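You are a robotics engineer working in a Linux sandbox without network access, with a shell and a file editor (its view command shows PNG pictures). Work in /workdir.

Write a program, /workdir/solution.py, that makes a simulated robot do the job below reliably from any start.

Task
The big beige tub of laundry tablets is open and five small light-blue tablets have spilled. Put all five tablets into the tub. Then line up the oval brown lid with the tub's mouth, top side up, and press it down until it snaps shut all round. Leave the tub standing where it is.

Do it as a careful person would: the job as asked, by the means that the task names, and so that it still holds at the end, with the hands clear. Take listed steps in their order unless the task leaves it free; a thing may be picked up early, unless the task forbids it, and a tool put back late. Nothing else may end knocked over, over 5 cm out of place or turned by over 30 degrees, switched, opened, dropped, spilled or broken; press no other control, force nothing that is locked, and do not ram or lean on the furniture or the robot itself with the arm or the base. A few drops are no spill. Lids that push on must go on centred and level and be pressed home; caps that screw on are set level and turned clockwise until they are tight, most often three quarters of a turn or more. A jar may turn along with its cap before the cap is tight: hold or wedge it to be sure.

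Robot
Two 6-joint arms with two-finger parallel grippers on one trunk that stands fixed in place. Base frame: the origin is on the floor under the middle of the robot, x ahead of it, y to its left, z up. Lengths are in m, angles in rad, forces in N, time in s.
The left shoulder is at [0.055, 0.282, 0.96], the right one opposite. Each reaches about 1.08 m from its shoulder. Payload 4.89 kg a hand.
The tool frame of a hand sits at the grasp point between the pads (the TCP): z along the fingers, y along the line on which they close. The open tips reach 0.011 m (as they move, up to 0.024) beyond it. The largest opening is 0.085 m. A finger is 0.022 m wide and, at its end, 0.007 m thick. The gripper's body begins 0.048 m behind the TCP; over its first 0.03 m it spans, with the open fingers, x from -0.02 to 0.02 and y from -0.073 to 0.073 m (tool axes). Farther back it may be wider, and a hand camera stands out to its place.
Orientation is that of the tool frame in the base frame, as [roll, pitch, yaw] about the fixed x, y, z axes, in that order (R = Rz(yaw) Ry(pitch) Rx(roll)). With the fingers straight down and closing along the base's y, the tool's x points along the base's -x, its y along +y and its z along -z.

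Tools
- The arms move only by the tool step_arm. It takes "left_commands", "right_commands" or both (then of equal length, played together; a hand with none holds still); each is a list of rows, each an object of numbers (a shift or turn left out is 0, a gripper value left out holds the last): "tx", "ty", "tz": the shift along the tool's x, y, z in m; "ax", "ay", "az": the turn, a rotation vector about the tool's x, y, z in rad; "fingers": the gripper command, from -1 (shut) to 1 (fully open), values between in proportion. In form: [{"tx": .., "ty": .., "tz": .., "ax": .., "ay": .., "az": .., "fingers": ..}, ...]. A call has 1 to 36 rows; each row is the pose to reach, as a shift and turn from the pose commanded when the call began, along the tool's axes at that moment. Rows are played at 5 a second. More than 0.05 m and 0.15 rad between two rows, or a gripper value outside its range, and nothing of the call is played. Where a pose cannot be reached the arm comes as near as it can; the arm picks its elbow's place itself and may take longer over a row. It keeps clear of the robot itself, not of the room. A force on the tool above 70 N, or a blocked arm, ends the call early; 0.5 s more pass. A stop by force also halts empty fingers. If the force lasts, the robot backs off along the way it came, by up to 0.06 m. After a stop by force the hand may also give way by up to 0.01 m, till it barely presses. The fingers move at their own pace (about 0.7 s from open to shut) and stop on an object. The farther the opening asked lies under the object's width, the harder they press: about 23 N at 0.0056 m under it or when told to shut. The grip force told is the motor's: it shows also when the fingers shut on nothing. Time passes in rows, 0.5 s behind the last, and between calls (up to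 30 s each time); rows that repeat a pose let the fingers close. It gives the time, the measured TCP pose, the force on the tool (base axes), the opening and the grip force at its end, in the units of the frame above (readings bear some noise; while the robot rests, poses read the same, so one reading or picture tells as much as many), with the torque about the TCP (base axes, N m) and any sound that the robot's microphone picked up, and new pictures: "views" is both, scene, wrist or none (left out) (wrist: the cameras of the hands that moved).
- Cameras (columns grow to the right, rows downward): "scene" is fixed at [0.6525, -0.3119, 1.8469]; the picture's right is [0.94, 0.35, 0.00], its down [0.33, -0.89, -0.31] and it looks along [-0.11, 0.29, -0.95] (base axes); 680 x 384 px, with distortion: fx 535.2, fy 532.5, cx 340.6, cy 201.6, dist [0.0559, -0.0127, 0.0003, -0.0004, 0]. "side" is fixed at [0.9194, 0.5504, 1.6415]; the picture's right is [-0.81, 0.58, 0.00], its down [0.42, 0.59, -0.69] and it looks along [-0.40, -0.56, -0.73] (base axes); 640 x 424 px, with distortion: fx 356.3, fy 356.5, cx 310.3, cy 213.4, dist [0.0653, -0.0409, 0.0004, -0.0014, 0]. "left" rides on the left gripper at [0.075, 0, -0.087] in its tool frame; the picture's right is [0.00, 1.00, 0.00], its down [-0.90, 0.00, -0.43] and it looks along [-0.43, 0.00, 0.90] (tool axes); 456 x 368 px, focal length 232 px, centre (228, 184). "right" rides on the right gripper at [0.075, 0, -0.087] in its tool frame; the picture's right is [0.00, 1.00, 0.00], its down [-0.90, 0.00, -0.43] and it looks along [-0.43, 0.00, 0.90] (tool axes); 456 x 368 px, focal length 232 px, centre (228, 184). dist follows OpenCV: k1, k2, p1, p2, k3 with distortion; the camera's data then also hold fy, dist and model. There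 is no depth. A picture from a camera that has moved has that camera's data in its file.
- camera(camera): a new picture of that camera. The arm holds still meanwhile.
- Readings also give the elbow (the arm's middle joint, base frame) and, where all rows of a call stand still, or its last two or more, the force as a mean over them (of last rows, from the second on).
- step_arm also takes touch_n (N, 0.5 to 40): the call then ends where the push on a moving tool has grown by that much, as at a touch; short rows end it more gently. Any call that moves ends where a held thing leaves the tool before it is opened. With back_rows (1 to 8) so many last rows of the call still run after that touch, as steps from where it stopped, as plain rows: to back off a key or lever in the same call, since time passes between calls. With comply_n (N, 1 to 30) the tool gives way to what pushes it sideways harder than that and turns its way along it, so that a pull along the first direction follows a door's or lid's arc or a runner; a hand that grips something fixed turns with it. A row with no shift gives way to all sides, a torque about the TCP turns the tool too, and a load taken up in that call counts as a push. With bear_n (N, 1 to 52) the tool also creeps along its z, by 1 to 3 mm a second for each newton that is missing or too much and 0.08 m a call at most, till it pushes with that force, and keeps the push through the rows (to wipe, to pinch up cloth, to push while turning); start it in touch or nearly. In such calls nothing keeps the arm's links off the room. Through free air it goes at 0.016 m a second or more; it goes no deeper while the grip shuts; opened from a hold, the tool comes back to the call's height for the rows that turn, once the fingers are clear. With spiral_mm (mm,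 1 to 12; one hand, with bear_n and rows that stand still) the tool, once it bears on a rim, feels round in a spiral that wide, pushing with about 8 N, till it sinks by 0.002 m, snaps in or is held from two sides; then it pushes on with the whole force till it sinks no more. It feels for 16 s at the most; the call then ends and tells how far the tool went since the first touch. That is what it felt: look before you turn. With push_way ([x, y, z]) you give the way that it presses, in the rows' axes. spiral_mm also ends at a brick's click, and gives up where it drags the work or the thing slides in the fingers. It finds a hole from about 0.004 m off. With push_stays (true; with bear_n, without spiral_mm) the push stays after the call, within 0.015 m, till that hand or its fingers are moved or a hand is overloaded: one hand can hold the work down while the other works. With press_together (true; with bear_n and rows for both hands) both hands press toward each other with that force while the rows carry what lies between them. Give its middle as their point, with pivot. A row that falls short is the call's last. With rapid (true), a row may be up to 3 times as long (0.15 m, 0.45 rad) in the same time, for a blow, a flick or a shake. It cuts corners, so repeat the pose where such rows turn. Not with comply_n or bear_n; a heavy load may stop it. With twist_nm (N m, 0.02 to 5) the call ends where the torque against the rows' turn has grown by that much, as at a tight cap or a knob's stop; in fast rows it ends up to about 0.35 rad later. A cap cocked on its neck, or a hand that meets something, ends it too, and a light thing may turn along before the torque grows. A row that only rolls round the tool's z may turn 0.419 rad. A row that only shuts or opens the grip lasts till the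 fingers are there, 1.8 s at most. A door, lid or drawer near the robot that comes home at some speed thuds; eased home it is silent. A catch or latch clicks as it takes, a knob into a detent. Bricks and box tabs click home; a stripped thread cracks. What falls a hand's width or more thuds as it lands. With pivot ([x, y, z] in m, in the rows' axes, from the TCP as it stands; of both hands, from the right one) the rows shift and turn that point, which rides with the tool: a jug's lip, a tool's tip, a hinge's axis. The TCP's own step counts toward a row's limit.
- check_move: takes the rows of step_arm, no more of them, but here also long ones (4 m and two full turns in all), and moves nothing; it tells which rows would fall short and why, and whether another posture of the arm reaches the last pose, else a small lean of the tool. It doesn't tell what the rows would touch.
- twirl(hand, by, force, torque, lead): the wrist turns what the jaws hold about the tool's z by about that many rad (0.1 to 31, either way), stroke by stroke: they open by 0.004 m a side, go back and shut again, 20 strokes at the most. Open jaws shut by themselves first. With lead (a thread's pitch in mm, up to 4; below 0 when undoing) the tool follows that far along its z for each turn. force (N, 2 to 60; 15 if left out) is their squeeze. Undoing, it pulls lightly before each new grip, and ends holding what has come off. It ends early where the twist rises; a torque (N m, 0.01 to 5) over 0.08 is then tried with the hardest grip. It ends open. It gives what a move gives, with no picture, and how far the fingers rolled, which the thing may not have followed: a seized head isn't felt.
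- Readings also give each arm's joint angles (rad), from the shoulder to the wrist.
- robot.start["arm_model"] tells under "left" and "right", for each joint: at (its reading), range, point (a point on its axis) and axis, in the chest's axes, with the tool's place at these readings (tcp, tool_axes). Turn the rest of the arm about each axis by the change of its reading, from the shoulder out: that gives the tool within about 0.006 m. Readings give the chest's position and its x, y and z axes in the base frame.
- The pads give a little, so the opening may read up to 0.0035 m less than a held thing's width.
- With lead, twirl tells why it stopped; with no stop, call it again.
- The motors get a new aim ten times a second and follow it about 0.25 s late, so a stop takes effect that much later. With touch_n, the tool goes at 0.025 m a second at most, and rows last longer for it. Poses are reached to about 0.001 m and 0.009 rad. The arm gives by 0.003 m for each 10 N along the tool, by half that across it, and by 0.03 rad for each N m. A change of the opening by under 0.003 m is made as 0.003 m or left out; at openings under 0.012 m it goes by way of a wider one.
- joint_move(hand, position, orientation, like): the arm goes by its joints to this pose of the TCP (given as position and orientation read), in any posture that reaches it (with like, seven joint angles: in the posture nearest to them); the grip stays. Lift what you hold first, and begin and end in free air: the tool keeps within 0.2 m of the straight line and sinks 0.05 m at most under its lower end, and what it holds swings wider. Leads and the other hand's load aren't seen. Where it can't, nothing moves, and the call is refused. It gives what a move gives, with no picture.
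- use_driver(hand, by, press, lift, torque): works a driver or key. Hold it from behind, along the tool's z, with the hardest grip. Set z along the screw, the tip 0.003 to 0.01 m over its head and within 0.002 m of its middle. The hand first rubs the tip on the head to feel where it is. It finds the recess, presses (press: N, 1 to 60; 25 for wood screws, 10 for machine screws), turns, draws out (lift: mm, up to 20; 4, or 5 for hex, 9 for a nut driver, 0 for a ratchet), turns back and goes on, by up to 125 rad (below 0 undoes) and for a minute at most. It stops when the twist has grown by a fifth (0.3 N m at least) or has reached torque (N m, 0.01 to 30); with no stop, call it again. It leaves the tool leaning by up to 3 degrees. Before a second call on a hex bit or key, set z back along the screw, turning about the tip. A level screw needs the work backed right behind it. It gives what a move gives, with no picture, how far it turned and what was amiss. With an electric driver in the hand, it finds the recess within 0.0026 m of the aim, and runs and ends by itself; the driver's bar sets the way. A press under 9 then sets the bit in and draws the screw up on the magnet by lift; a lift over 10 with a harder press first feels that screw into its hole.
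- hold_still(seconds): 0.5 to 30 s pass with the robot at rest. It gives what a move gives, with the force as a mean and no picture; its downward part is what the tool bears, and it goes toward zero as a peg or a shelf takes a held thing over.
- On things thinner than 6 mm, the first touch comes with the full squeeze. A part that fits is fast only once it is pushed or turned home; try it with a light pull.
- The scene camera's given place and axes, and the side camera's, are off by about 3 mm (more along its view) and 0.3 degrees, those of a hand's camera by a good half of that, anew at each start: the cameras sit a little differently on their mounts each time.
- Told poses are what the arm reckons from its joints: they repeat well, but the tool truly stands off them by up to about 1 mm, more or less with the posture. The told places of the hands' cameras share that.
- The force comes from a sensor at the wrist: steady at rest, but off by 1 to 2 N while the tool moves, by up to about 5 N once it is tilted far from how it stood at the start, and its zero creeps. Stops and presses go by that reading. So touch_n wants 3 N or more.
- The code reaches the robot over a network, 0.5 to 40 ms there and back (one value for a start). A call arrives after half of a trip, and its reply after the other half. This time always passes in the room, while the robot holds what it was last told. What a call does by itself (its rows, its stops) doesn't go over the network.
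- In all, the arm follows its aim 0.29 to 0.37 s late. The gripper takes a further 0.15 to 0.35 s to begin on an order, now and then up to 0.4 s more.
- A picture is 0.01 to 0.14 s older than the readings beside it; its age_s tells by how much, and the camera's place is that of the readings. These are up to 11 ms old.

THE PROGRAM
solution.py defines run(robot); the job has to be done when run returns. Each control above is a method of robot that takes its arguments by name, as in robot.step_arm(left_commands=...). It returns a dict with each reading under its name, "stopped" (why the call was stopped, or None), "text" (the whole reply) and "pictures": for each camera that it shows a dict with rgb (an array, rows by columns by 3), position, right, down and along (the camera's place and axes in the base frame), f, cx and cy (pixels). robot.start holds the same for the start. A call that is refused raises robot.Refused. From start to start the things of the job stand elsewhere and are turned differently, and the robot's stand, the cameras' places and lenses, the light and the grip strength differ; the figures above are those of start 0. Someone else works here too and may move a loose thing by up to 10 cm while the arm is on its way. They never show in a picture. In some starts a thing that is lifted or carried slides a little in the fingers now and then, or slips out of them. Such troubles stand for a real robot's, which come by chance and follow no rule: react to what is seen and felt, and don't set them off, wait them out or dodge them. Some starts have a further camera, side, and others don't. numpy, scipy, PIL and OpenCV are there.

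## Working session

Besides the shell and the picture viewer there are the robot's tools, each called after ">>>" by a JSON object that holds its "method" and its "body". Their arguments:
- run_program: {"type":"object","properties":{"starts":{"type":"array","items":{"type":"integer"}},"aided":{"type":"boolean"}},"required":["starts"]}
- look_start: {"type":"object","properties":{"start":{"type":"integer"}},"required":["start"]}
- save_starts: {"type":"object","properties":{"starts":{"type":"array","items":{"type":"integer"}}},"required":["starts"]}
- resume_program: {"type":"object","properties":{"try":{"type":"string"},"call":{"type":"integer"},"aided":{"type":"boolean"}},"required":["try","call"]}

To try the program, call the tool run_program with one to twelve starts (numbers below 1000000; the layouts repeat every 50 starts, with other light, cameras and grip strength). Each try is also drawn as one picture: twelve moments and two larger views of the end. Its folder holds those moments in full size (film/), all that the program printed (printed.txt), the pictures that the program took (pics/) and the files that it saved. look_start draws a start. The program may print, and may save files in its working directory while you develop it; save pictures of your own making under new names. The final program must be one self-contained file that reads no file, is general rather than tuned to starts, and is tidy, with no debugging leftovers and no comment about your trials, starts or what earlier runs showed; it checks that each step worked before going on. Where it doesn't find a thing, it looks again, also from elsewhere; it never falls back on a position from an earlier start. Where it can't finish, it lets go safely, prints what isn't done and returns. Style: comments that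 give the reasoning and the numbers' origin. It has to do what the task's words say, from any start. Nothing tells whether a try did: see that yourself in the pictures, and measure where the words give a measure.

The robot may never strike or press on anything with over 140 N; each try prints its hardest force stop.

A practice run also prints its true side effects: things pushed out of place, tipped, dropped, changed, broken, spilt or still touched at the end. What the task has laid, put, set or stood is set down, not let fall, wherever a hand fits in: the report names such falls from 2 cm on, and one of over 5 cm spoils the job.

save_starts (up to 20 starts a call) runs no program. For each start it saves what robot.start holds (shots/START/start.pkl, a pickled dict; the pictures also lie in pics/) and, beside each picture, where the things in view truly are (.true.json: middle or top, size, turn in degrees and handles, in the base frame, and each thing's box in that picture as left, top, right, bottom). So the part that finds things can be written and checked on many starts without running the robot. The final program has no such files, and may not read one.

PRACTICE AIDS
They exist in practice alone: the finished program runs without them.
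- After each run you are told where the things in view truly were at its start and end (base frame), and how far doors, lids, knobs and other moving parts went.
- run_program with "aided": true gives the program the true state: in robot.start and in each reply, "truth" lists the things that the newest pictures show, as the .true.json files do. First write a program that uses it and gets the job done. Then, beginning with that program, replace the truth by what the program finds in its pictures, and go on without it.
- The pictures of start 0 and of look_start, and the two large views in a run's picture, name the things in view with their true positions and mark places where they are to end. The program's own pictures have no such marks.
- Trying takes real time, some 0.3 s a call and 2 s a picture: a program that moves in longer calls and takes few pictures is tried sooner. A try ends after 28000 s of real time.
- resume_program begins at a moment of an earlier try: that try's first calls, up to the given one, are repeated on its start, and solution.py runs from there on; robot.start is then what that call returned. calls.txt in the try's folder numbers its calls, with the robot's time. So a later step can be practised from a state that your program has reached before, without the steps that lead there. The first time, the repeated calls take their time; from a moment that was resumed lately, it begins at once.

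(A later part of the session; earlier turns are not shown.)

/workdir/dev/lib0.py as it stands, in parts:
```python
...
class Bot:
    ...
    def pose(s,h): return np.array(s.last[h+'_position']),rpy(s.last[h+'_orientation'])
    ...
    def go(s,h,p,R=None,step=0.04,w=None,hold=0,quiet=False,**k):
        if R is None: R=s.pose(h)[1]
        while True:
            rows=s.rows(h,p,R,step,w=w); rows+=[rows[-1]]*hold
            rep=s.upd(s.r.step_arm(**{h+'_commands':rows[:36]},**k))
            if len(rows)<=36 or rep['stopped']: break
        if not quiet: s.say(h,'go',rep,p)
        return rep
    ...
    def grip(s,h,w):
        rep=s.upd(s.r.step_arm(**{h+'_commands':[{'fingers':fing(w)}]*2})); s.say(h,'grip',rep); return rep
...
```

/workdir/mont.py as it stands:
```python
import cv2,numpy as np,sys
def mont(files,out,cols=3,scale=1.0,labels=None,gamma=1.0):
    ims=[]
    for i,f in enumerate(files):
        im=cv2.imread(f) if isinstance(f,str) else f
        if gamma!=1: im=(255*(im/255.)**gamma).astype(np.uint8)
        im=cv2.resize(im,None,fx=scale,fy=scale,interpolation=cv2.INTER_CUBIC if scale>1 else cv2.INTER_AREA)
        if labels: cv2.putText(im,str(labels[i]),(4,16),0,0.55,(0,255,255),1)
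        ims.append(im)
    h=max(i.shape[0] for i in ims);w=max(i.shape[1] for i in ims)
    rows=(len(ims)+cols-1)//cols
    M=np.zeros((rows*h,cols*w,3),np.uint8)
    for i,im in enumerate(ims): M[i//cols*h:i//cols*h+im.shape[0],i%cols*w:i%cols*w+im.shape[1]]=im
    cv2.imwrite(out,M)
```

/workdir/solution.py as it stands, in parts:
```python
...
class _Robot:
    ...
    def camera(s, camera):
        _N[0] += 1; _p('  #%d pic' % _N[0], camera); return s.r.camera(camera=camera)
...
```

```bash
cd /workdir && ls runs/011_start0 && cut -c1-210 runs/011_start0/trace.txt | awk 'NR<45' ; echo ...; grep -n "close_tub" runs/011_start0/trace.txt; cut -c1-210 runs/011_start0/trace.txt | sed -n '/close_tub/,$p' | head -75
```

```text
calls.txt
film
film.png
pics
printed.txt
solution.py
trace.txt
> find_room
  #1 t2 l n5 [0.3998, 0.3994, 1.2199] [-0.1, -0.0, -0.1] F [0.1, -0.2, 0.0] w 0.0851 0.0 
  #2 t4 r n8 [0.4003, -0.3603, 1.2202] [-0.0, -0.1, -0.0] F [0.3, 0.5, -0.3] w 0.0851 0.0 
  #3 pic scene
  #4 pic right
  #5 pic left
  #6 pic side
    find_board [0.516, 0.33] 0.1s
    fit_mouth O([0.6174, -0.0198, 0.9781] y91.9 s0.68) 0.0s
    fit_mouth O([0.6174, -0.0199, 0.9781] y92.0 s0.68) 0.0s
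    find_tub O([0.6174, -0.0199, 0.9781] y92.0 s0.68) 0.4s
> note_things
    find_tablets [T([0.833, 0.056] y40 h18 s0.74), T([0.816, 0.271] y68 h18 s0.73), T([0.693, 0.203] y152 h18 s0.66), T([0.667, 0.284] y90 h18 s0.66), T([0.629, 0.162] y102 h18 s0.38)] 1.1s
    find_tablets [] 0.3s
    find_tablets [T([0.694, 0.192] y148 h18 s0.69), T([0.816, 0.258] y70 h18 s0.66), T([0.666, 0.272] y86 h18 s0.53), T([0.63, 0.151] y108 h18 s0.48)] 1.0s
    find_tablets [T([0.816, 0.26] y66 h18 s0.69), T([0.693, 0.194] y152 h18 s0.55), T([0.833, 0.047] y42 h18 s0.55), T([0.667, 0.274] y86 h18 s0.40), T([0.628, 0.155] y294 h38 s0.34)] 1.1s
    find_lid O([0.648, -0.246, 0.766] y90.0 s0.88) 0.4s
> gather_tablets
> take_tablet
    tablet_grasp G(left m0.019 [0.816, 0.271, 0.792, 1.187, 0.0, 0.0] o0.052 w0.028) 0.1s
  #7 t10 l n2 [0.4, 0.3996, 1.2198] [-0.1, -0.1, 0.0] F [0.2, -0.1, 0.0] w 0.0524 0.1 
  #8 t14 l n16 [0.8174, 0.2717, 0.8632] [68.2, 0.0, -0.1] F [0.0, 0.4, -0.1] w 0.0524 0.0 
  #9 pic left
    find_tablets [T([0.818, 0.264] y64 h18 s0.87), T([0.666, 0.279] y92 h18 s0.67), T([0.693, 0.197] y148 h18 s0.35)] 1.2s
    tablet_grasp G(left m0.023 [0.818, 0.264, 0.792, 1.117, 0.0, 0.0] o0.052 w0.028) 0.1s
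  #10 t20 l n8 [0.8181, 0.2642, 0.7926] [64.0, 0.1, -0.2] F [-0.1, 0.3, -0.1] w 0.0524 0.1 
  #11 t22 l n2 [0.8181, 0.2642, 0.7927] [64.0, 0.1, -0.2] F [-0.2, 0.1, -0.1] w 0.0281 22.7 
  #12 t24 l n8 [0.8172, 0.2639, 0.8687] [64.0, -0.1, 0.3] F [-0.4, 0.0, -0.4] w 0.0281 23.0 
> put_in_tub
  #13 t29 l n18 [0.6168, -0.0197, 1.0383] [1.8, 0.2, -0.0] F [0.0, 0.1, -0.4] w 0.0281 22.4 
  #14 pic left
    fit_mouth O([0.6183, -0.0246, 0.9782] y90.1 s0.70) 0.0s
  #15 t34 l n12 [0.6184, -0.0252, 0.9283] [0.3, -0.3, -0.1] F [-0.1, 0.3, -0.3] w 0.0281 22.3 
  #16 t36 l n2 [0.6184, -0.0253, 0.9283] [0.3, -0.3, -0.1] F [0.1, 0.3, 0.0] w 0.0405 0.0  heard: thud
  #17 t38 l n7 [0.6179, -0.0243, 1.0383] [0.3, 0.2, -0.0] F [-0.3, 0.2, -0.4] w 0.0405 0.1 
> take_tablet
    tablet_grasp G(left m0.020 [0.666, 0.279, 0.792, -1.536, 0.0, -0.0] o0.052 w0.028) 0.1s
  #18 t40 l n2 [0.6179, -0.0243, 1.0383] [0.0, 0.2, -0.0] F [-0.1, -0.2, -0.6] w 0.0524 0.2 
  #19 t44 l n19 [0.6654, 0.2796, 0.8626] [-88.0, -0.1, 0.1] F [-0.6, -0.3, 0.3] w 0.0524 0.2 
  #20 pic left
    find_tablets [T([0.666, 0.275] y92 h18 s0.81), T([0.692, 0.196] y148 h18 s0.67), T([0.622, 0.155] y12 h18 s0.53)] 1.2s
    tablet_grasp G(left m0.023 [0.666, 0.275, 0.792, -1.536, 0.0, -0.0] o0.052 w0.028) 0.1s
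  #21 t49 l n7 [0.6661, 0.2752, 0.7925] [-88.0, -0.0, 0.1] F [-0.2, 0.0, 0.3] w 0.0524 0.0 
  #22 t52 l n2 [0.6661, 0.2752, 0.7926] [-88.0, -0.1, 0.1] F [0.0, 0.0, 0.3] w 0.0281 22.1 
...
103:> close_tub
> close_tub
> fit_lid_on
    lid_carry [left, 0, O([0.6182, -0.0243, 0.9786] y90.3 s0.66), 1] 0.0s
> measure_mouth left
> look_at left
  #61 t155 l n2 [0.6182, -0.0244, 1.0387] [0.4, -0.0, 0.2] F [0.0, -0.5, -0.4] w 0.0851 0.0 
  #62 t159 l n14 [0.6182, -0.0553, 1.0561] [-89.9, -0.2, -0.0] F [-0.4, 0.2, -0.5] w 0.0851 0.0 
  #63 pic left
    fit_mouth O([0.6173, -0.0229, 0.979] y91.2 s0.56) 0.0s
    fit_mouth O([0.6169, -0.0231, 0.9807] y90.6 s0.98) 0.0s
> measure_lid left
> look_at left
  #64 t166 l n33 [0.6485, -0.2152, 0.8513] [90.1, -0.0, -0.1] F [0.2, -0.2, -0.2] w 0.0851 0.0 
  #65 pic left
    find_lid O([0.649, -0.245, 0.766] y90.0 s0.86) 0.1s
    fit_lid O([0.6501, -0.2488, 0.7683] y89.7 s0.85) 0.0s
> pinch_lid
  #66 t168 l n4 [0.6504, -0.1801, 0.8082] [89.6, -0.0, -0.2] F [-0.1, 0.1, -0.2] w 0.0851 0.1 
  #67 t170 l n4 [0.6545, -0.1818, 0.7929] [89.6, 0.8, -0.4] F [0.3, 0.0, -0.4] w 0.0851 0.0  the left forearm leant on something, up to 48 N hardest press of base, trunk or arm so far: 48 N
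  #68 t172 l n6 [0.6537, -0.1846, 0.8059] [90.0, 1.2, -0.7] F [0.0, -0.4, -0.8] w 0.0851 0.1 stopped in row 5 (left hand): the arm was blocked (forearm on something outside); the commanded pose is now th the le
  #69 t174 l n4 [0.6541, -0.1851, 0.7926] [89.6, 0.9, -0.4] F [0.3, -0.1, -0.1] w 0.0851 0.1  the left forearm leant on something, up to 49 N hardest press of base, trunk or arm so far: 76 N stops so far: 1
  #70 t176 l n3 [0.6511, -0.187, 0.8052] [89.8, 0.8, -0.9] F [-0.1, -0.1, -0.3] w 0.0851 0.0 stopped in row 3 (left hand): the arm was blocked (forearm on something outside); the commanded pose is now th the le
  #71 t177 l n4 [0.6534, -0.186, 0.7924] [89.8, 0.9, -0.5] F [0.3, 0.0, -0.1] w 0.0851 0.2  the left forearm leant on something, up to 46 N hardest press of base, trunk or arm so far: 77 N stops so far: 2
  #72 t179 l n2 [0.6527, -0.1866, 0.7924] [89.8, 0.5, -0.7] F [-1.1, 0.1, 2.6] w 0.072 1.6  the left forearm leant on something, up to 47 N hardest press of base, trunk or arm so far: 77 N stops so far: 2
  #73 t180 l n2 [0.6527, -0.1864, 0.7924] [89.4, 0.8, -0.6] F [-0.2, 0.1, 0.0] w 0.0849 0.1  the left forearm leant on something, up to 46 N hardest press of base, trunk or arm so far: 77 N stops so far: 2
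  #74 t183 l n6 [0.653, -0.1881, 0.8048] [90.0, 1.1, -0.7] F [0.3, -0.1, -0.9] w 0.0849 0.1 stopped in row 6 (left hand): the arm was blocked (forearm on something outside); the commanded pose is now th the lef
  #75 t184 l n4 [0.6539, -0.1899, 0.7922] [89.9, 0.8, -0.6] F [0.1, -0.1, 0.3] w 0.0849 0.1  the left forearm leant on something, up to 48 N hardest press of base, trunk or arm so far: 78 N stops so far: 3
  #76 t186 l n3 [0.6515, -0.1904, 0.8053] [89.7, 1.0, -0.9] F [-0.2, 0.1, -0.2] w 0.0849 0.2 stopped in row 3 (left hand): the arm was blocked (forearm on something outside); the commanded pose is now th the le
  #77 t188 l n4 [0.6533, -0.1904, 0.792] [89.8, 0.7, -0.4] F [0.1, 0.0, 0.3] w 0.0849 0.0  the left forearm leant on something, up to 43 N hardest press of base, trunk or arm so far: 78 N stops so far: 4
  #78 t189 l n2 [0.6516, -0.1912, 0.7928] [89.7, 0.5, -0.7] F [-0.6, 0.5, 5.0] w 0.0715 2.0  the left forearm leant on something, up to 45 N hardest press of base, trunk or arm so far: 78 N stops so far: 4
  #79 t191 l n2 [0.6528, -0.1915, 0.7956] [89.8, 0.7, -0.7] F [0.1, -0.1, 0.1] w 0.0849 0.0  the left forearm leant on something, up to 38 N hardest press of base, trunk or arm so far: 78 N stops so far: 4
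  #80 t194 l n7 [0.6534, -0.1932, 0.8049] [89.7, 1.2, -0.9] F [0.1, -0.1, -0.8] w 0.0849 0.1 stopped in row 6 (left hand): the arm was blocked (forearm on something outside); the commanded pose is now th the le
  #81 t195 l n4 [0.6542, -0.1947, 0.7923] [89.8, 0.8, -0.5] F [-0.1, -0.2, -0.2] w 0.0849 0.1  the left forearm leant on something, up to 48 N hardest press of base, trunk or arm so far: 78 N stops so far: 5
  #82 t197 l n3 [0.6528, -0.1952, 0.8053] [89.6, 1.1, -0.8] F [0.1, -0.7, -0.4] w 0.0849 0.1 stopped in row 3 (left hand): the arm was blocked (forearm on something outside); the commanded pose is now th the le
  #83 t199 l n4 [0.6536, -0.1955, 0.7926] [89.7, 1.0, -0.6] F [0.0, -0.3, 0.4] w 0.0849 0.0  the left forearm leant on something, up to 49 N hardest press of base, trunk or arm so far: 78 N stops so far: 6
  #84 t202 l n2 [0.6536, -0.1969, 0.7955] [89.5, 0.6, -1.0] F [-0.2, -0.2, -0.6] w 0.0715 0.0 stopped in row 2 (left hand): the held thing left the tool; the commanded pose is now the measured one the left fore
  #85 t203 l n2 [0.6535, -0.1967, 0.7957] [89.6, 0.7, -0.7] F [0.2, -0.1, -0.3] w 0.0851 0.0  the left forearm leant on something, up to 18 N hardest press of base, trunk or arm so far: 78 N stops so far: 6
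> recover the fingers get no hold of the lid
> let_go
  #86 t205 l n6 [0.6522, -0.196, 0.848] [89.5, 0.4, -0.5] F [-0.3, -0.1, -0.5] w 0.0851 0.0  the left forearm leant on something, up to 16 N hardest press of base, trunk or arm so far: 78 N stops so far: 6
> survey
  #87 t211 l n27 [0.3994, 0.402, 1.2171] [-0.1, 0.1, -0.4] F [0.3, -0.1, 0.2] w 0.0851 0.2  hardest press of base, trunk or arm so far: 78 N stops so far: 6
  #88 pic scene
  #89 pic right
  #90 pic left
  #91 pic side
    fit_mouth O([0.6205, -0.018, 0.9781] y85.4 s0.65) 0.1s
    fit_mouth O([0.6205, -0.018, 0.9781] y85.4 s0.67) 0.0s
    find_tub O([0.6205, -0.018, 0.9781] y85.4 s0.67) 0.5s
> note_things
    find_tablets [] 0.4s
    find_tablets [] 0.4s
    find_tablets [] 0.3s
    find_tablets [] 0.3s
    find_lid O([0.651, -0.249, 0.766] y90.0 s0.89) 0.4s
> fit_lid_on
    lid_carry [right, 1, O([0.6169, -0.0231, 0.9807] y90.6 s0.98), 1] 0.0s
> measure_mouth right
> look_at right
  #92 t218 r n14 [0.6167, -0.0539, 1.058] [-89.2, 0.1, 0.0] F [0.1, -0.5, -1.3] w 0.0851 0.0  hardest press of base, trunk or arm so far: 78 N stops so far: 6
  #93 pic right
    fit_mouth O([0.6229, -0.0248, 0.9804] y85.6 s0.52) 0.0s
    fit_mouth O([0.6225, -0.0243, 0.9777] y84.7 s1.00) 0.0s
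> measure_lid right
> look_at right
  #94 t221 r n14 [0.65, -0.2806, 0.8508] [-90.1, 0.0, 0.2] F [0.2, 0.0, -0.6] w 0.0851 0.1  hardest press of base, trunk or arm so far: 78 N stops so far: 6
  #95 pic right
    find_lid O([0.652, -0.254, 0.766] y90.0 s0.87) 0.1s
    fit_lid O([0.6519, -0.2532, 0.7648] y89.2 s0.82) 0.0s
> pinch_lid
  #96 t223 r n5 [0.6508, -0.3221, 0.808] [-90.6, -0.4, 0.0] F [0.2, 0.9, -0.7] w 0.0851 0.1  hardest press of base, trunk or arm so far: 78 N stops so far: 6
  #97 t225 r n4 [0.6512, -0.322, 0.7805] [-90.9, 0.2, -0.1] F [0.4, 0.0, -0.2] w 0.0851 0.0  hardest press of base, trunk or arm so far: 78 N stops so far: 6
  #98 t226 r n3 [0.6508, -0.3173, 0.7798] [-90.9, 0.2, -0.2] F [0.0, -0.2, -1.2] w 0.0851 0.0  hardest press of base, trunk or arm so far: 78 N stops so far: 6
  #99 t228 r n2 [0.6508, -0.3172, 0.7802] [-90.9, 0.2, -0.1] F [0.0, 0.0, -0.8] w 0.0784 22.1  hardest press of base, trunk or arm so far: 78 N stops so far: 6
  #100 t230 r n6 [0.651, -0.3179, 0.8045] [-90.6, -0.1, 0.0] F [0.6, -0.3, -1.0] w 0.0784 22.4  hardest press of base, trunk or arm so far: 78 N stops so far: 6
```

View /workdir/runs/011_start0/film.png

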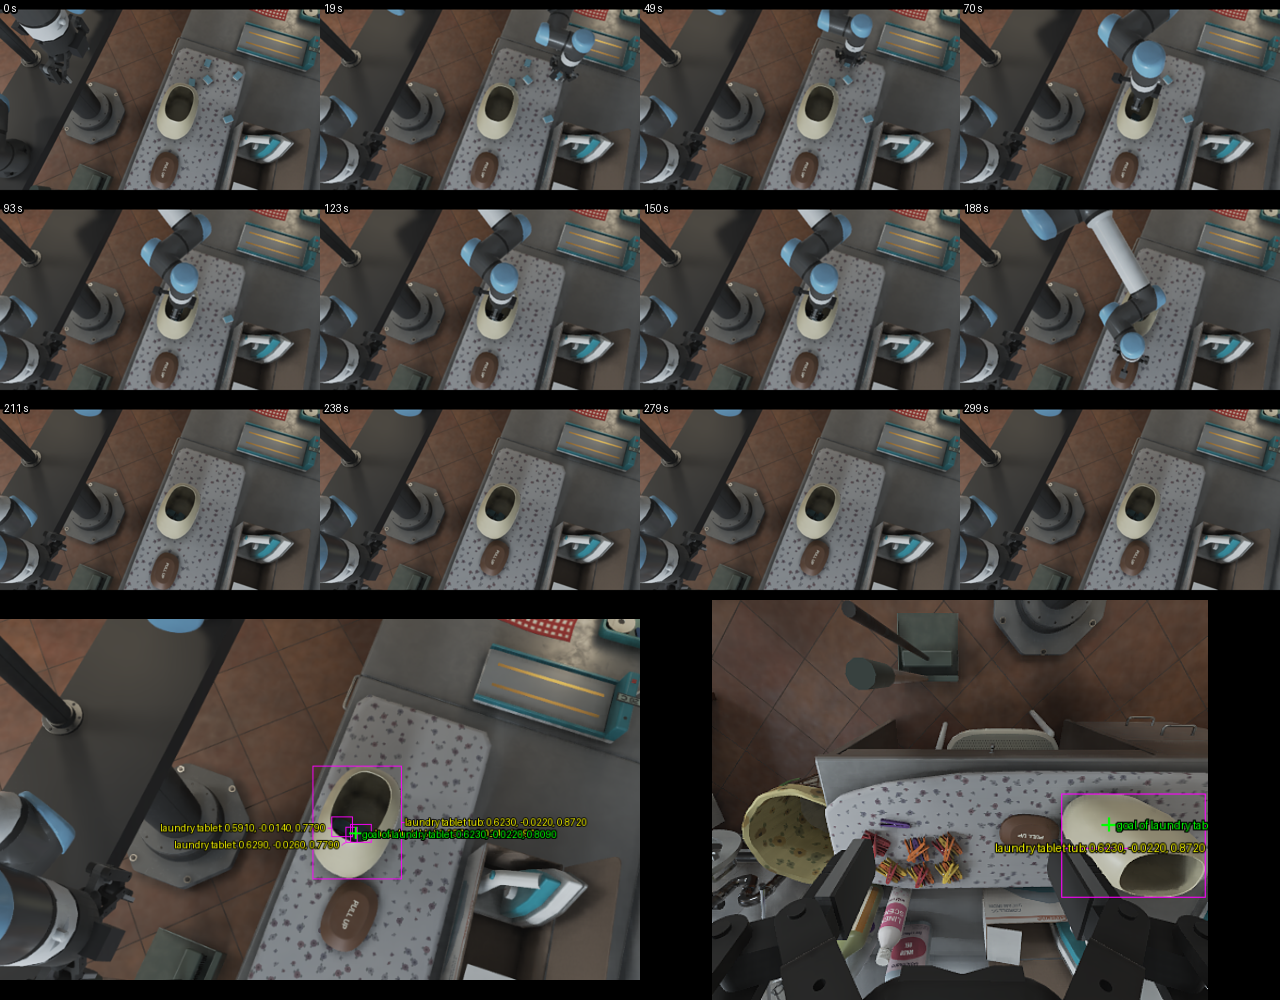

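```bash
cd /workdir && sed -e 's/ hardest press.*//' runs/011_start0/trace.txt | cut -c1-200 | sed -n '/#100 /,$p' | head -42; echo ======; sed -n '/close_tub/,$p' runs/011_start1/trace.txt | cut -c1-170; grep -c thud runs/011_start1/trace.txt; ls runs/011_start0/pics | grep png | tail -32 | tr '\n' ' '
```

```text
  #100 t230 r n6 [0.651, -0.3179, 0.8045] [-90.6, -0.1, 0.0] F [0.6, -0.3, -1.0] w 0.0784 22.4 
> lay_lid
  #101 t232 r n20 [0.6494, -0.2871, 0.9952] [-103.7, -0.1, -0.1] F [-0.1, 0.0, -0.5] w 0.0715 0.0 stopped in row 9 (right hand): the held thing left the tool; the commanded pose is now the measured on
> recover the lid slipped out of the fingers
> let_go
> survey
  #102 t236 r n16 [0.4003, -0.3601, 1.2199] [-0.1, -0.2, -0.1] F [-0.1, -0.1, -1.1] w 0.0715 0.1 
  #103 t238 r n2 [0.4003, -0.3601, 1.2199] [-0.1, -0.2, -0.1] F [0.4, -0.5, -0.6] w 0.0851 0.0 
  #104 pic scene
  #105 pic right
  #106 pic left
  #107 pic side
    fit_mouth O([0.6205, -0.018, 0.9781] y85.4 s0.66) 0.1s
    fit_mouth O([0.6205, -0.018, 0.9781] y85.4 s0.67) 0.1s
    find_tub O([0.6205, -0.018, 0.9781] y85.4 s0.67) 0.5s
> note_things
    find_tablets [] 0.4s
    find_tablets [] 0.4s
    find_tablets [] 0.4s
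    find_tablets [] 0.4s
    find_lid O([0.669, -0.186, 0.766] y84.0 s0.85) 0.5s
> fit_lid_on
    lid_carry [right, 1, O([0.6225, -0.0243, 0.9777] y84.7 s1.00), 1] 0.0s
> measure_mouth right
> look_at right
  #108 t244 r n15 [0.619, -0.0544, 1.0562] [-95.3, 0.2, 0.1] F [0.5, -0.5, -0.1] w 0.0851 0.0 
  #109 pic right
    fit_mouth O([0.6225, -0.0244, 0.9776] y84.6 s1.00) 0.0s
    fit_mouth O([0.6225, -0.0244, 0.9776] y84.6 s1.00) 0.0s
> measure_lid right
> look_at right
> recover the lid is not where it was seen
> let_go
> survey
  #110 t248 r n15 [0.4017, -0.3607, 1.2206] [0.4, -0.1, 0.2] F [0.1, -0.6, -1.5] w 0.0851 0.0 
  #111 pic scene
  #112 pic right
  #113 pic left
  #114 pic side
    fit_mouth O([0.6205, -0.018, 0.9781] y85.4 s0.65) 0.1s
    fit_mouth O([0.6205, -0.018, 0.9781] y85.5 s0.67) 0.0s
    find_tub O([0.6205, -0.018, 0.9781] y85.5 s0.67) 0.5s
======
> close_tub
> fit_lid_on
    lid_carry None 0.0s
> recover no hand can bring the lid to the tub
> let_go
> survey
  #62 t158 l n17 [0.4, 0.4011, 1.2164] [-0.3, 0.1, -0.4] F [0.2, -0.7, 0.1] w 0.04 0.0 
  #63 t159 l n2 [0.4, 0.401, 1.2165] [0.1, 0.0, -0.4] F [-0.1, -0.3, -0.2] w 0.0853 0.1 
  #64 pic scene
  #65 pic right
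  #66 pic left
  #67 pic side
    fit_mouth O([0.7908, -0.0509, 0.978] y55.0 s0.99) 0.1s
    fit_mouth O([0.7908, -0.0508, 0.978] y55.0 s0.99) 0.1s
    find_tub O([0.7908, -0.0508, 0.978] y55.0 s0.99) 0.4s
> note_things
    find_tablets [] 0.4s
    find_tablets [] 0.3s
    find_tablets [] 0.3s
    find_tablets [] 0.3s
    find_lid O([0.699, -0.297, 0.766] y90.0 s0.89) 0.5s
> fit_lid_on
    lid_carry [right, 1, O([0.7912, -0.0517, 0.9783] y55.9 s0.86), 1] 0.0s
> measure_mouth right
> look_at right
  #68 t166 r n18 [0.7742, -0.0775, 1.0557] [-124.1, 0.0, 0.1] F [0.0, -0.8, 0.6] w 0.0853 0.0 
  #69 pic right
    fit_mouth O([0.7915, -0.0537, 0.9787] y54.9 s0.66) 0.0s
    fit_mouth O([0.7917, -0.054, 0.9802] y55.4 s0.95) 0.0s
> measure_lid right
> look_at right
  #70 t170 r n13 [0.6993, -0.3295, 0.8527] [-90.2, 0.3, -0.1] F [-0.1, 0.3, 1.2] w 0.0853 0.1 
  #71 pic right
    find_lid O([0.7, -0.302, 0.766] y90.0 s0.87) 0.1s
    fit_lid O([0.7006, -0.3006, 0.7674] y89.7 s0.82) 0.0s
> pinch_lid
  #72 t172 r n5 [0.6996, -0.3691, 0.8077] [-90.2, -0.2, 0.0] F [-0.5, -0.5, 1.0] w 0.0853 0.0 
  #73 t174 r n4 [0.7002, -0.3693, 0.7802] [-90.2, -0.2, 0.0] F [-0.7, -0.5, 0.8] w 0.0853 0.1 
  #74 t175 r n3 [0.7005, -0.3646, 0.78] [-90.2, 0.3, -0.1] F [0.0, -0.7, 1.0] w 0.0853 0.1 
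  #75 t177 r n2 [0.7004, -0.3645, 0.7804] [-90.2, 0.3, -0.1] F [0.4, -0.8, 1.0] w 0.0789 28.3 
  #76 t179 r n6 [0.701, -0.3656, 0.8045] [-90.2, -0.2, -0.1] F [0.5, -0.3, 0.5] w 0.0789 27.9 
> lay_lid
  #77 t183 r n19 [0.7544, -0.1074, 1.0195] [-124.7, 0.1, 0.3] F [-0.2, -0.8, 0.0] w 0.0783 28.3 
> see_lid
  #78 pic right
    follow_print [O([0.7911, -0.0536, 1.007] y55.8 s0.94), 0.043] 0.3s
  #79 t186 r n6 [0.7542, -0.1077, 1.0037] [-125.1, -0.1, -0.3] F [0.1, -0.3, 0.5] w 0.0783 28.1 
> see_lid
  #80 pic right
    follow_print [O([0.7914, -0.0543, 0.9905] y55.3 s0.94), 0.039] 0.3s
  #81 t187 r n3 [0.7549, -0.1078, 0.9973] [-125.2, 0.1, 0.2] F [-0.1, -0.4, 0.8] w 0.0783 27.9 
  #82 t189 r n2 [0.7549, -0.1078, 0.9974] [-125.2, 0.1, 0.2] F [0.0, -0.5, 1.1] w 0.0853 0.0 
  #83 t191 r n6 [0.7547, -0.1073, 1.0219] [-124.6, 0.1, 0.2] F [0.3, 0.1, 0.4] w 0.0853 0.1 
  #84 t192 r n4 [0.7737, -0.0798, 1.0568] [-124.1, -0.1, -0.3] F [-0.5, -0.7, 0.7] w 0.0853 0.0 
> see_lid
  #85 pic right
    follow_print [O([0.7918, -0.054, 0.9806] y63.1 s0.99), 0.006] 0.3s
> press_lid
  #86 t194 r n2 [0.7738, -0.08, 1.057] [-124.1, -0.1, -0.3] F [-0.1, -0.7, 0.6] w 0.0 15.3 
  #87 t196 r n4 [0.792, -0.0534, 1.0364] [-124.1, -0.1, -0.3] F [-0.2, -0.7, 0.6] w 0.0 15.2 
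  #88 t197 r n3 [0.7923, -0.0536, 1.0274] [-124.1, -0.1, -0.3] F [0.1, 0.1, 1.1] w 0.0 15.2 
  #89 t198 r n3 [0.7922, -0.0535, 1.0236] [-124.1, 0.2, -0.3] F [-0.4, -1.1, 10.0] w 0.0 18.7 
  #90 t199 r n3 [0.7923, -0.0534, 1.0235] [-124.1, 0.3, -0.2] F [-0.5, -1.6, 13.5] w 0.0 18.8 
  #91 t201 r n3 [0.7925, -0.0533, 1.0235] [-124.1, 0.4, -0.2] F [-0.8, -1.4, 16.7] w 0.0 19.1 
  #92 t202 r n3 [0.7925, -0.0533, 1.0234] [-124.1, 0.4, -0.1] F [-0.9, -1.6, 20.4] w 0.0 19.1 
  #93 t203 r n3 [0.7923, -0.0535, 1.0225] [-124.1, 0.4, -0.0] F [-0.8, -1.8, 21.9] w 0.0 19.2  heard: snap
  #94 t205 r n6 [0.7922, -0.0546, 1.0389] [-124.1, -0.1, -0.1] F [-0.1, 0.0, 0.2] w 0.0 15.6 
  #95 t207 r n5 [0.8106, -0.0251, 1.036] [-124.1, 3.8, 2.0] F [0.4, -0.8, 0.5] w 0.0 15.3 
  #96 t208 r n3 [0.8105, -0.0249, 1.0267] [-124.1, 3.8, 2.0] F [0.3, -0.9, 0.9] w 0.0 15.6 
  #97 t209 r n3 [0.8106, -0.025, 1.0245] [-124.1, 3.8, 2.0] F [0.3, -0.6, 0.8] w 0.0 15.8 
  #98 t210 r n3 [0.8104, -0.025, 1.0235] [-124.1, 3.8, 2.1] F [0.6, -0.7, 3.0] w 0.0 15.3 
  #99 t212 r n3 [0.8103, -0.0249, 1.0234] [-124.1, 3.8, 2.1] F [0.4, -0.5, 5.0] w 0.0 15.1 
  #100 t213 r n3 [0.8103, -0.0249, 1.0233] [-124.2, 3.9, 2.0] F [0.6, -0.4, 8.7] w 0.0 15.7 
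  #101 t214 r n3 [0.8103, -0.0249, 1.0233] [-124.2, 3.9, 2.0] F [0.3, -0.4, 11.9] w 0.0 15.2 
  #102 t215 r n3 [0.8103, -0.0249, 1.0232] [-124.2, 4.1, 2.1] F [0.6, -0.9, 15.6] w 0.0 14.9 
  #103 t217 r n3 [0.8102, -0.0248, 1.0232] [-124.2, 4.1, 2.1] F [0.5, -0.6, 18.7] w 0.0 19.3 
  #104 t218 r n3 [0.8102, -0.0248, 1.0231] [-124.2, 4.1, 2.0] F [0.0, -0.6, 21.8] w 0.0 19.5 
  #105 t219 r n3 [0.8102, -0.0248, 1.0231] [-124.1, 4.3, 2.1] F [0.0, -0.7, 25.5] w 0.0 19.1 
  #106 t221 r n6 [0.8102, -0.0247, 1.0368] [-124.2, 3.8, 2.0] F [0.4, -0.6, 0.9] w 0.0 15.2 
  #107 t223 r n8 [0.7716, -0.0836, 1.0355] [-124.1, 0.0, 0.1] F [0.3, 0.0, 0.8] w 0.0 15.8 
  #108 t224 r n3 [0.7715, -0.0835, 1.026] [-124.1, 0.0, 0.1] F [0.3, -0.4, 1.0] w 0.0 14.9 
  #109 t226 r n3 [0.7714, -0.0835, 1.0244] [-124.1, -0.0, 0.0] F [-0.5, -0.7, 1.6] w 0.0 15.4 
  #110 t227 r n3 [0.7716, -0.0835, 1.0225] [-124.1, -0.0, 0.0] F [-0.1, -0.8, 1.4] w 0.0 16.3 
  #111 t228 r n3 [0.7716, -0.0835, 1.0224] [-124.1, 0.0, 0.1] F [-0.2, -1.1, 4.5] w 0.0 19.0 
  #112 t229 r n3 [0.7716, -0.0836, 1.0224] [-124.1, 0.1, 0.0] F [-0.3, -1.5, 8.3] w 0.0 19.9 
  #113 t231 r n3 [0.7716, -0.0836, 1.0223] [-124.1, 0.2, 0.1] F [-1.2, -1.6, 11.9] w 0.0 19.4 
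  #114 t232 r n3 [0.7716, -0.0836, 1.0223] [-124.1, 0.3, 0.0] F [-1.4, -1.3, 15.4] w 0.0 19.2 
  #115 t233 r n3 [0.7717, -0.0836, 1.0223] [-124.1, 0.4, -0.0] F [-1.7, -1.8, 19.3] w 0.0 19.0 
  #116 t234 r n3 [0.7717, -0.0836, 1.0223] [-124.1, 0.4, 0.1] F [-2.2, -1.8, 22.2] w 0.0 18.4 
  #117 t236 r n3 [0.7717, -0.0836, 1.0222] [-124.1, 0.5, 0.0] F [-2.3, -2.1, 26.2] w 0.0 19.3 
  #118 t238 r n6 [0.7717, -0.0836, 1.0378] [-124.2, -0.5, 0.2] F [-0.3, -0.8, 1.1] w 0.0 15.7 
  #119 t242 r n21 [0.3995, -0.3584, 1.2207] [-0.1, -0.3, 0.0] F [0.1, 0.4, 0.6] w 0.0 15.6 
  #120 t244 r n2 [0.3995, -0.3584, 1.2207] [-0.1, -0.3, 0.0] F [-0.1, 0.2, 0.7] w 0.0847 0.1 
end
4
133_left.png 134_side.png 136_right.png 138_scene.png 139_right.png 140_left.png 141_side.png 143_right.png 145_scene.png 146_right.png 147_left.png 148_side.png 150_right.png 152_scene.png 153_right.png 154_left.png 155_side.png 157_right.png 159_scene.png 160_right.png 161_left.png 162_side.png 164_right.png 166_scene.png 167_right.png 168_left.png 169_side.png 171_right.png 173_scene.png 174_right.png 175_left.png 176_side.png 
```

```bash
cd /workdir && ls runs/011_start1/pics | grep png | tail -12 | tr '\n' ' '; ls runs/011_start1/film; python - <<'EOF'
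from mont import mont
import glob
F=sorted(glob.glob('runs/011_start1/pics/*right.png'))[-5:]
G=sorted(glob.glob('runs/011_start1/film/*.png'))[-1:]
mont(F+G,'v/a.png',3,1.1,[f[-14:] for f in F+G],gamma=0.7)
EOF
```

```text
062_left.png 070_left.png 076_left.png 084_scene.png 085_right.png 086_left.png 087_side.png 089_right.png 092_right.png 100_right.png 102_right.png 107_right.png 00_0s.png
01_19s.png
02_35s.png
03_61s.png
04_81s.png
05_99s.png
06_118s.png
07_141s.png
08_159s.png
09_194s.png
10_217s.png
11_244s.png
```

View /workdir/v/a.png

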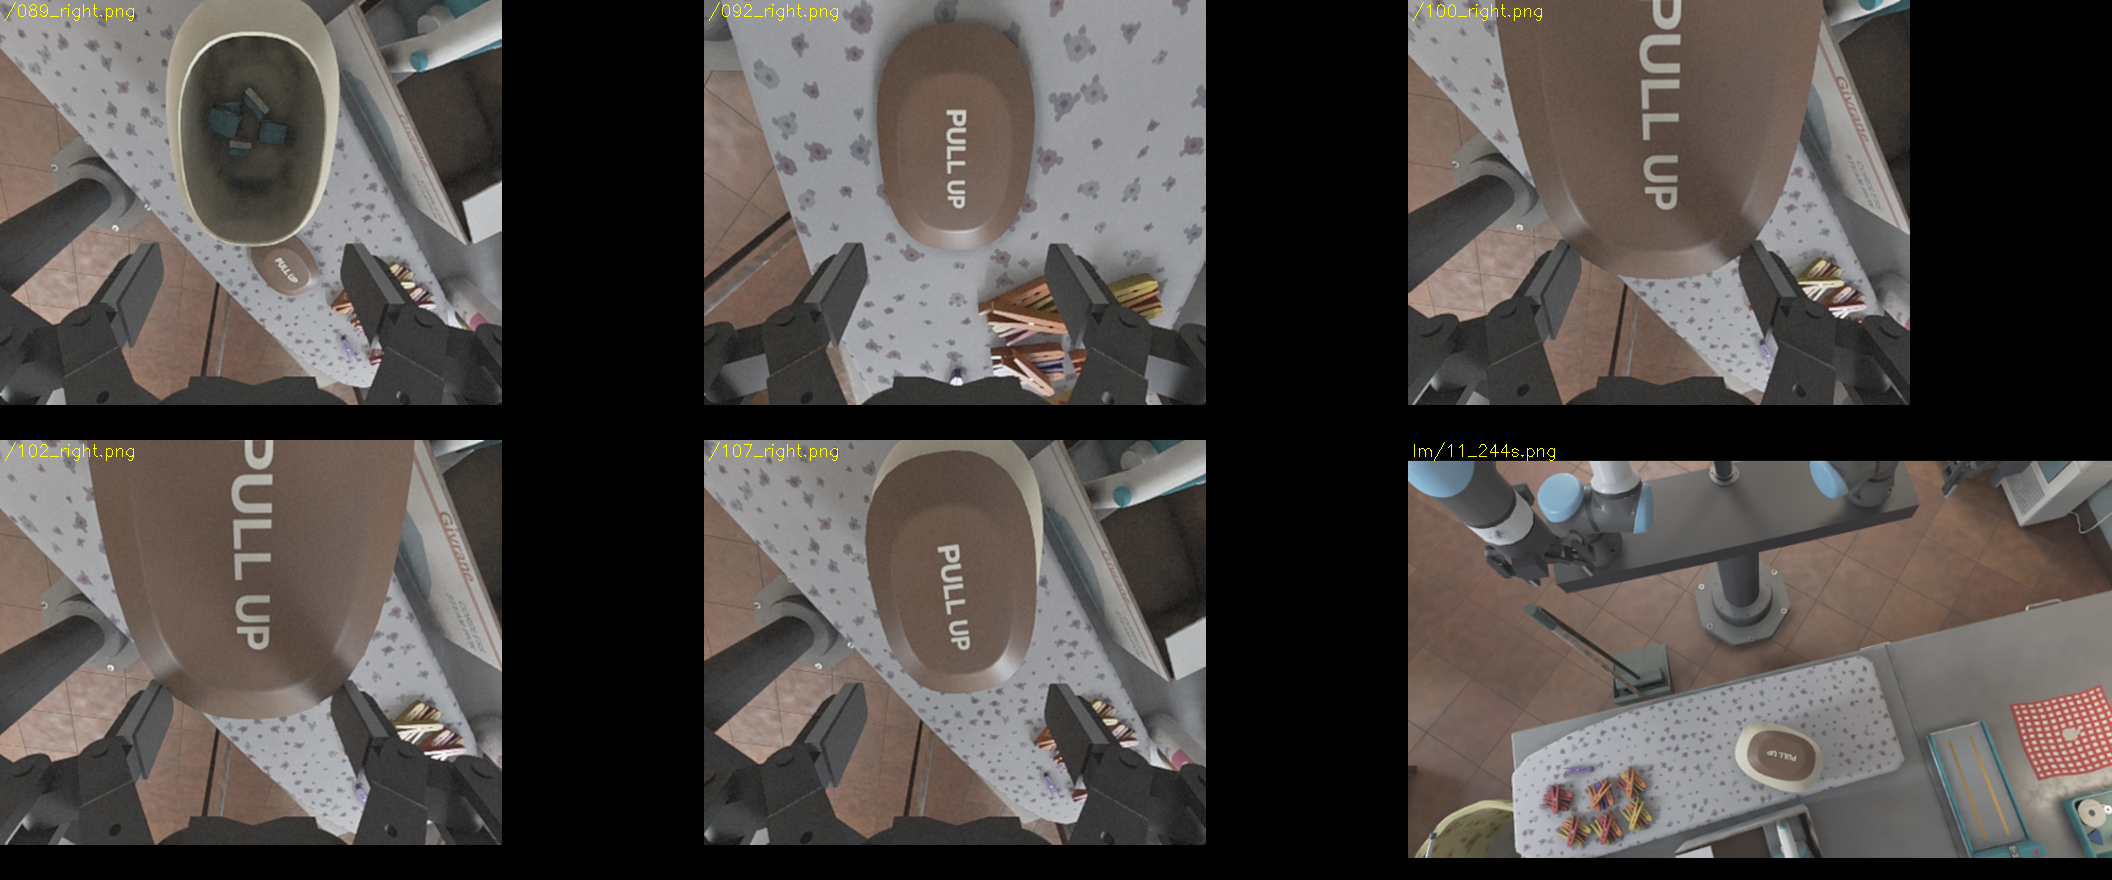

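```bash
cd /workdir && sed -n '79,86p' runs/011_start1/calls.txt; cat > dev/e5.py <<'EOF'
def tr(robot,cam='scene'):
    rep=robot.camera(camera=cam)
    return [(t['name'][-7:],t['centre'],t.get('yaw'),t.get('tilt')) for t in rep.get('truth',[]) if 'tub' in t['name']]
def run(robot):
    b=Bot(robot)
    print('held',tr(robot,'right'))
    b.grip('right',0.085); print('open',tr(robot,'right'))
    for i in range(3):
        robot.hold_still(seconds=1); print('wait',tr(robot,'right'))
    p,R=b.pose('right')
    b.go('right',p+[0,0,0.025],R,step=0.006); print('up',tr(robot,'right'))
    robot.hold_still(seconds=3); print('wait',tr(robot,'right'))
EOF
cat dev/lib0.py dev/e5.py > solution.py
```

```text
79 185.7 s step_arm
80 185.7 s camera
81 187.3 s step_arm
82 188.7 s step_arm
83 190.6 s step_arm
84 192.0 s step_arm
85 192.0 s camera
86 194.2 s step_arm
```

>>> {"method": "resume_program", "body": {"try": "runs/011_start1", "call": 81, "aided": true}}

```text
start 1: the program ran to its end; ended at 199 s after 13 calls; force stops 0; side effects: none; picture: runs/012_start1/film.png
truly, at the start (base frame, m): laundry tablet middle [0.727, 0.174, 0.775], turned 3.0 degrees; laundry tablet tub middle [0.792, -0.052, 0.872], turned -125.0 degrees; laundry tablet middle [0.815, 0.146, 0.775], turned -141.0 degrees; laundry tablet middle [0.62, 0.244, 0.775], turned -124.0 degrees; laundry tablet middle [0.629, 0.03, 0.775], turned -25.0 degrees; laundry tablet middle [0.624, 0.125, 0.775], turned 89.0 degrees
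truly, at the end (base frame, m): laundry tablet middle [0.806, -0.085, 0.779], turned -43.0 degrees; laundry tablet tub middle [0.793, -0.052, 0.872], turned -125.0 degrees; laundry tablet middle [0.768, -0.031, 0.779], turned 148.0 degrees; laundry tablet middle [0.807, -0.038, 0.784], turned 99.0 degrees; laundry tablet middle [0.761, -0.036, 0.797], turned -55.0 degrees; laundry tablet middle [0.76, -0.073, 0.789], turned 93.0 degrees; tablet tub lid middle [0.792, -0.052, 0.99], turned -117.0 degrees; ironing board middle [0.745, -0.236, 0.743], turned -90.0 degrees; iron dial middle [1.006, -0.08, 0.821], turned to 180.0 degrees (shut 0.0, open 180.0); cordless iron middle [1.007, -0.08, 0.858], turned 21.0 degrees; iron box flap middle [1.019, -0.295, 0.867], turned to 11.9 degrees (shut 0.0, open 150.0); iron box lid middle [1.103, -0.17, 0.931], turned to 100.0 degrees (shut 0.0, open 110.0); iron box middle [1.013, -0.175, 0.787], turned -87.0 degrees; clothes peg jaw middle [0.754, -0.424, 0.771], turned to -0.0 degrees (shut 0.0, open 18.0); clothes peg jaw middle [0.837, -0.419, 0.771], turned to -0.0 degrees (shut 0.0, open 18.0); clothes peg middle [0.757, -0.432, 0.771], turned 35.0 degrees
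truly, parts that move: top desk drawer slides from 0 (shut) to 400 (open) mm: 0 at the start, 0 to 0 on the way, 0 at the end; contact plate of the iron dock slides from 0 (shut) to 4 (open) mm: -0 at the start, -0 to -0 on the way, -0 at the end; iron dial turns from 0 (shut) to 180 (open) degrees: 180 at the start, 180 to 180 on the way, 180 at the end; iron box lid turns from 0 (shut) to 110 (open) degrees: 100 at the start, 100 to 100 on the way, 100 at the end; iron box flap turns from 0 (shut) to 150 (open) degrees: 11.9 at the start, 11.9 to 11.9 on the way, 11.9 at the end; clothes peg jaw turns from 0 (shut) to 18 (open) degrees: -0 at the start, -0 to -0 on the way, -0 at the end; clothes peg jaw turns from 0 (shut) to 18 (open) degrees: -0 at the start, -0 to -0 on the way, -0 at the end; wide desk drawer slides from 0 (shut) to 400 (open) mm: 0 at the start, 0 to 0 on the way, 0 at the end
held [('let tub', [0.792, -0.052, 0.872], -125.0, 0), ('tub lid', [0.793, -0.054, 0.993], -124.0, 0)]
grip right t 188.7 want None at [0.755, -0.1079, 0.9977] [-3.14, -0.004, 0.956] F [-0.2, -0.5, 1.0] T [0.08, -0.01, 0.02] w 0.0853 0.0 q [0.244, 0.663, 0.0, 1.049, 1.714, 1.567, 2.429] stop None []
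open [('let tub', [0.793, -0.052, 0.872], -125.0, 0), ('tub lid', [0.792, -0.052, 0.99], -117.0, 0)]
wait [('let tub', [0.793, -0.052, 0.872], -125.0, 0), ('tub lid', [0.792, -0.052, 0.99], -117.0, 0)]
wait [('let tub', [0.793, -0.052, 0.872], -125.0, 0), ('tub lid', [0.792, -0.052, 0.99], -117.0, 0)]
wait [('let tub', [0.793, -0.052, 0.872], -125.0, 0), ('tub lid', [0.792, -0.052, 0.99], -117.0, 0)]
go right t 195.1 want [ 0.755  -0.1079  1.0227] at [0.755, -0.1071, 1.0216] [-3.14, -0.003, 0.958] F [-0.4, -0.9, 0.9] T [0.16, -0.04, -0.01] w 0.0853 0.2 q [0.244, 0.656, 0.0, 1.0, 1.656, 1.567, 2.429] stop None []
up [('let tub', [0.793, -0.052, 0.872], -125.0, 0), ('tub lid', [0.792, -0.052, 0.99], -117.0, 0)]
wait [('let tub', [0.793, -0.052, 0.872], -125.0, 0), ('tub lid', [0.792, -0.052, 0.99], -117.0, 0)]
```

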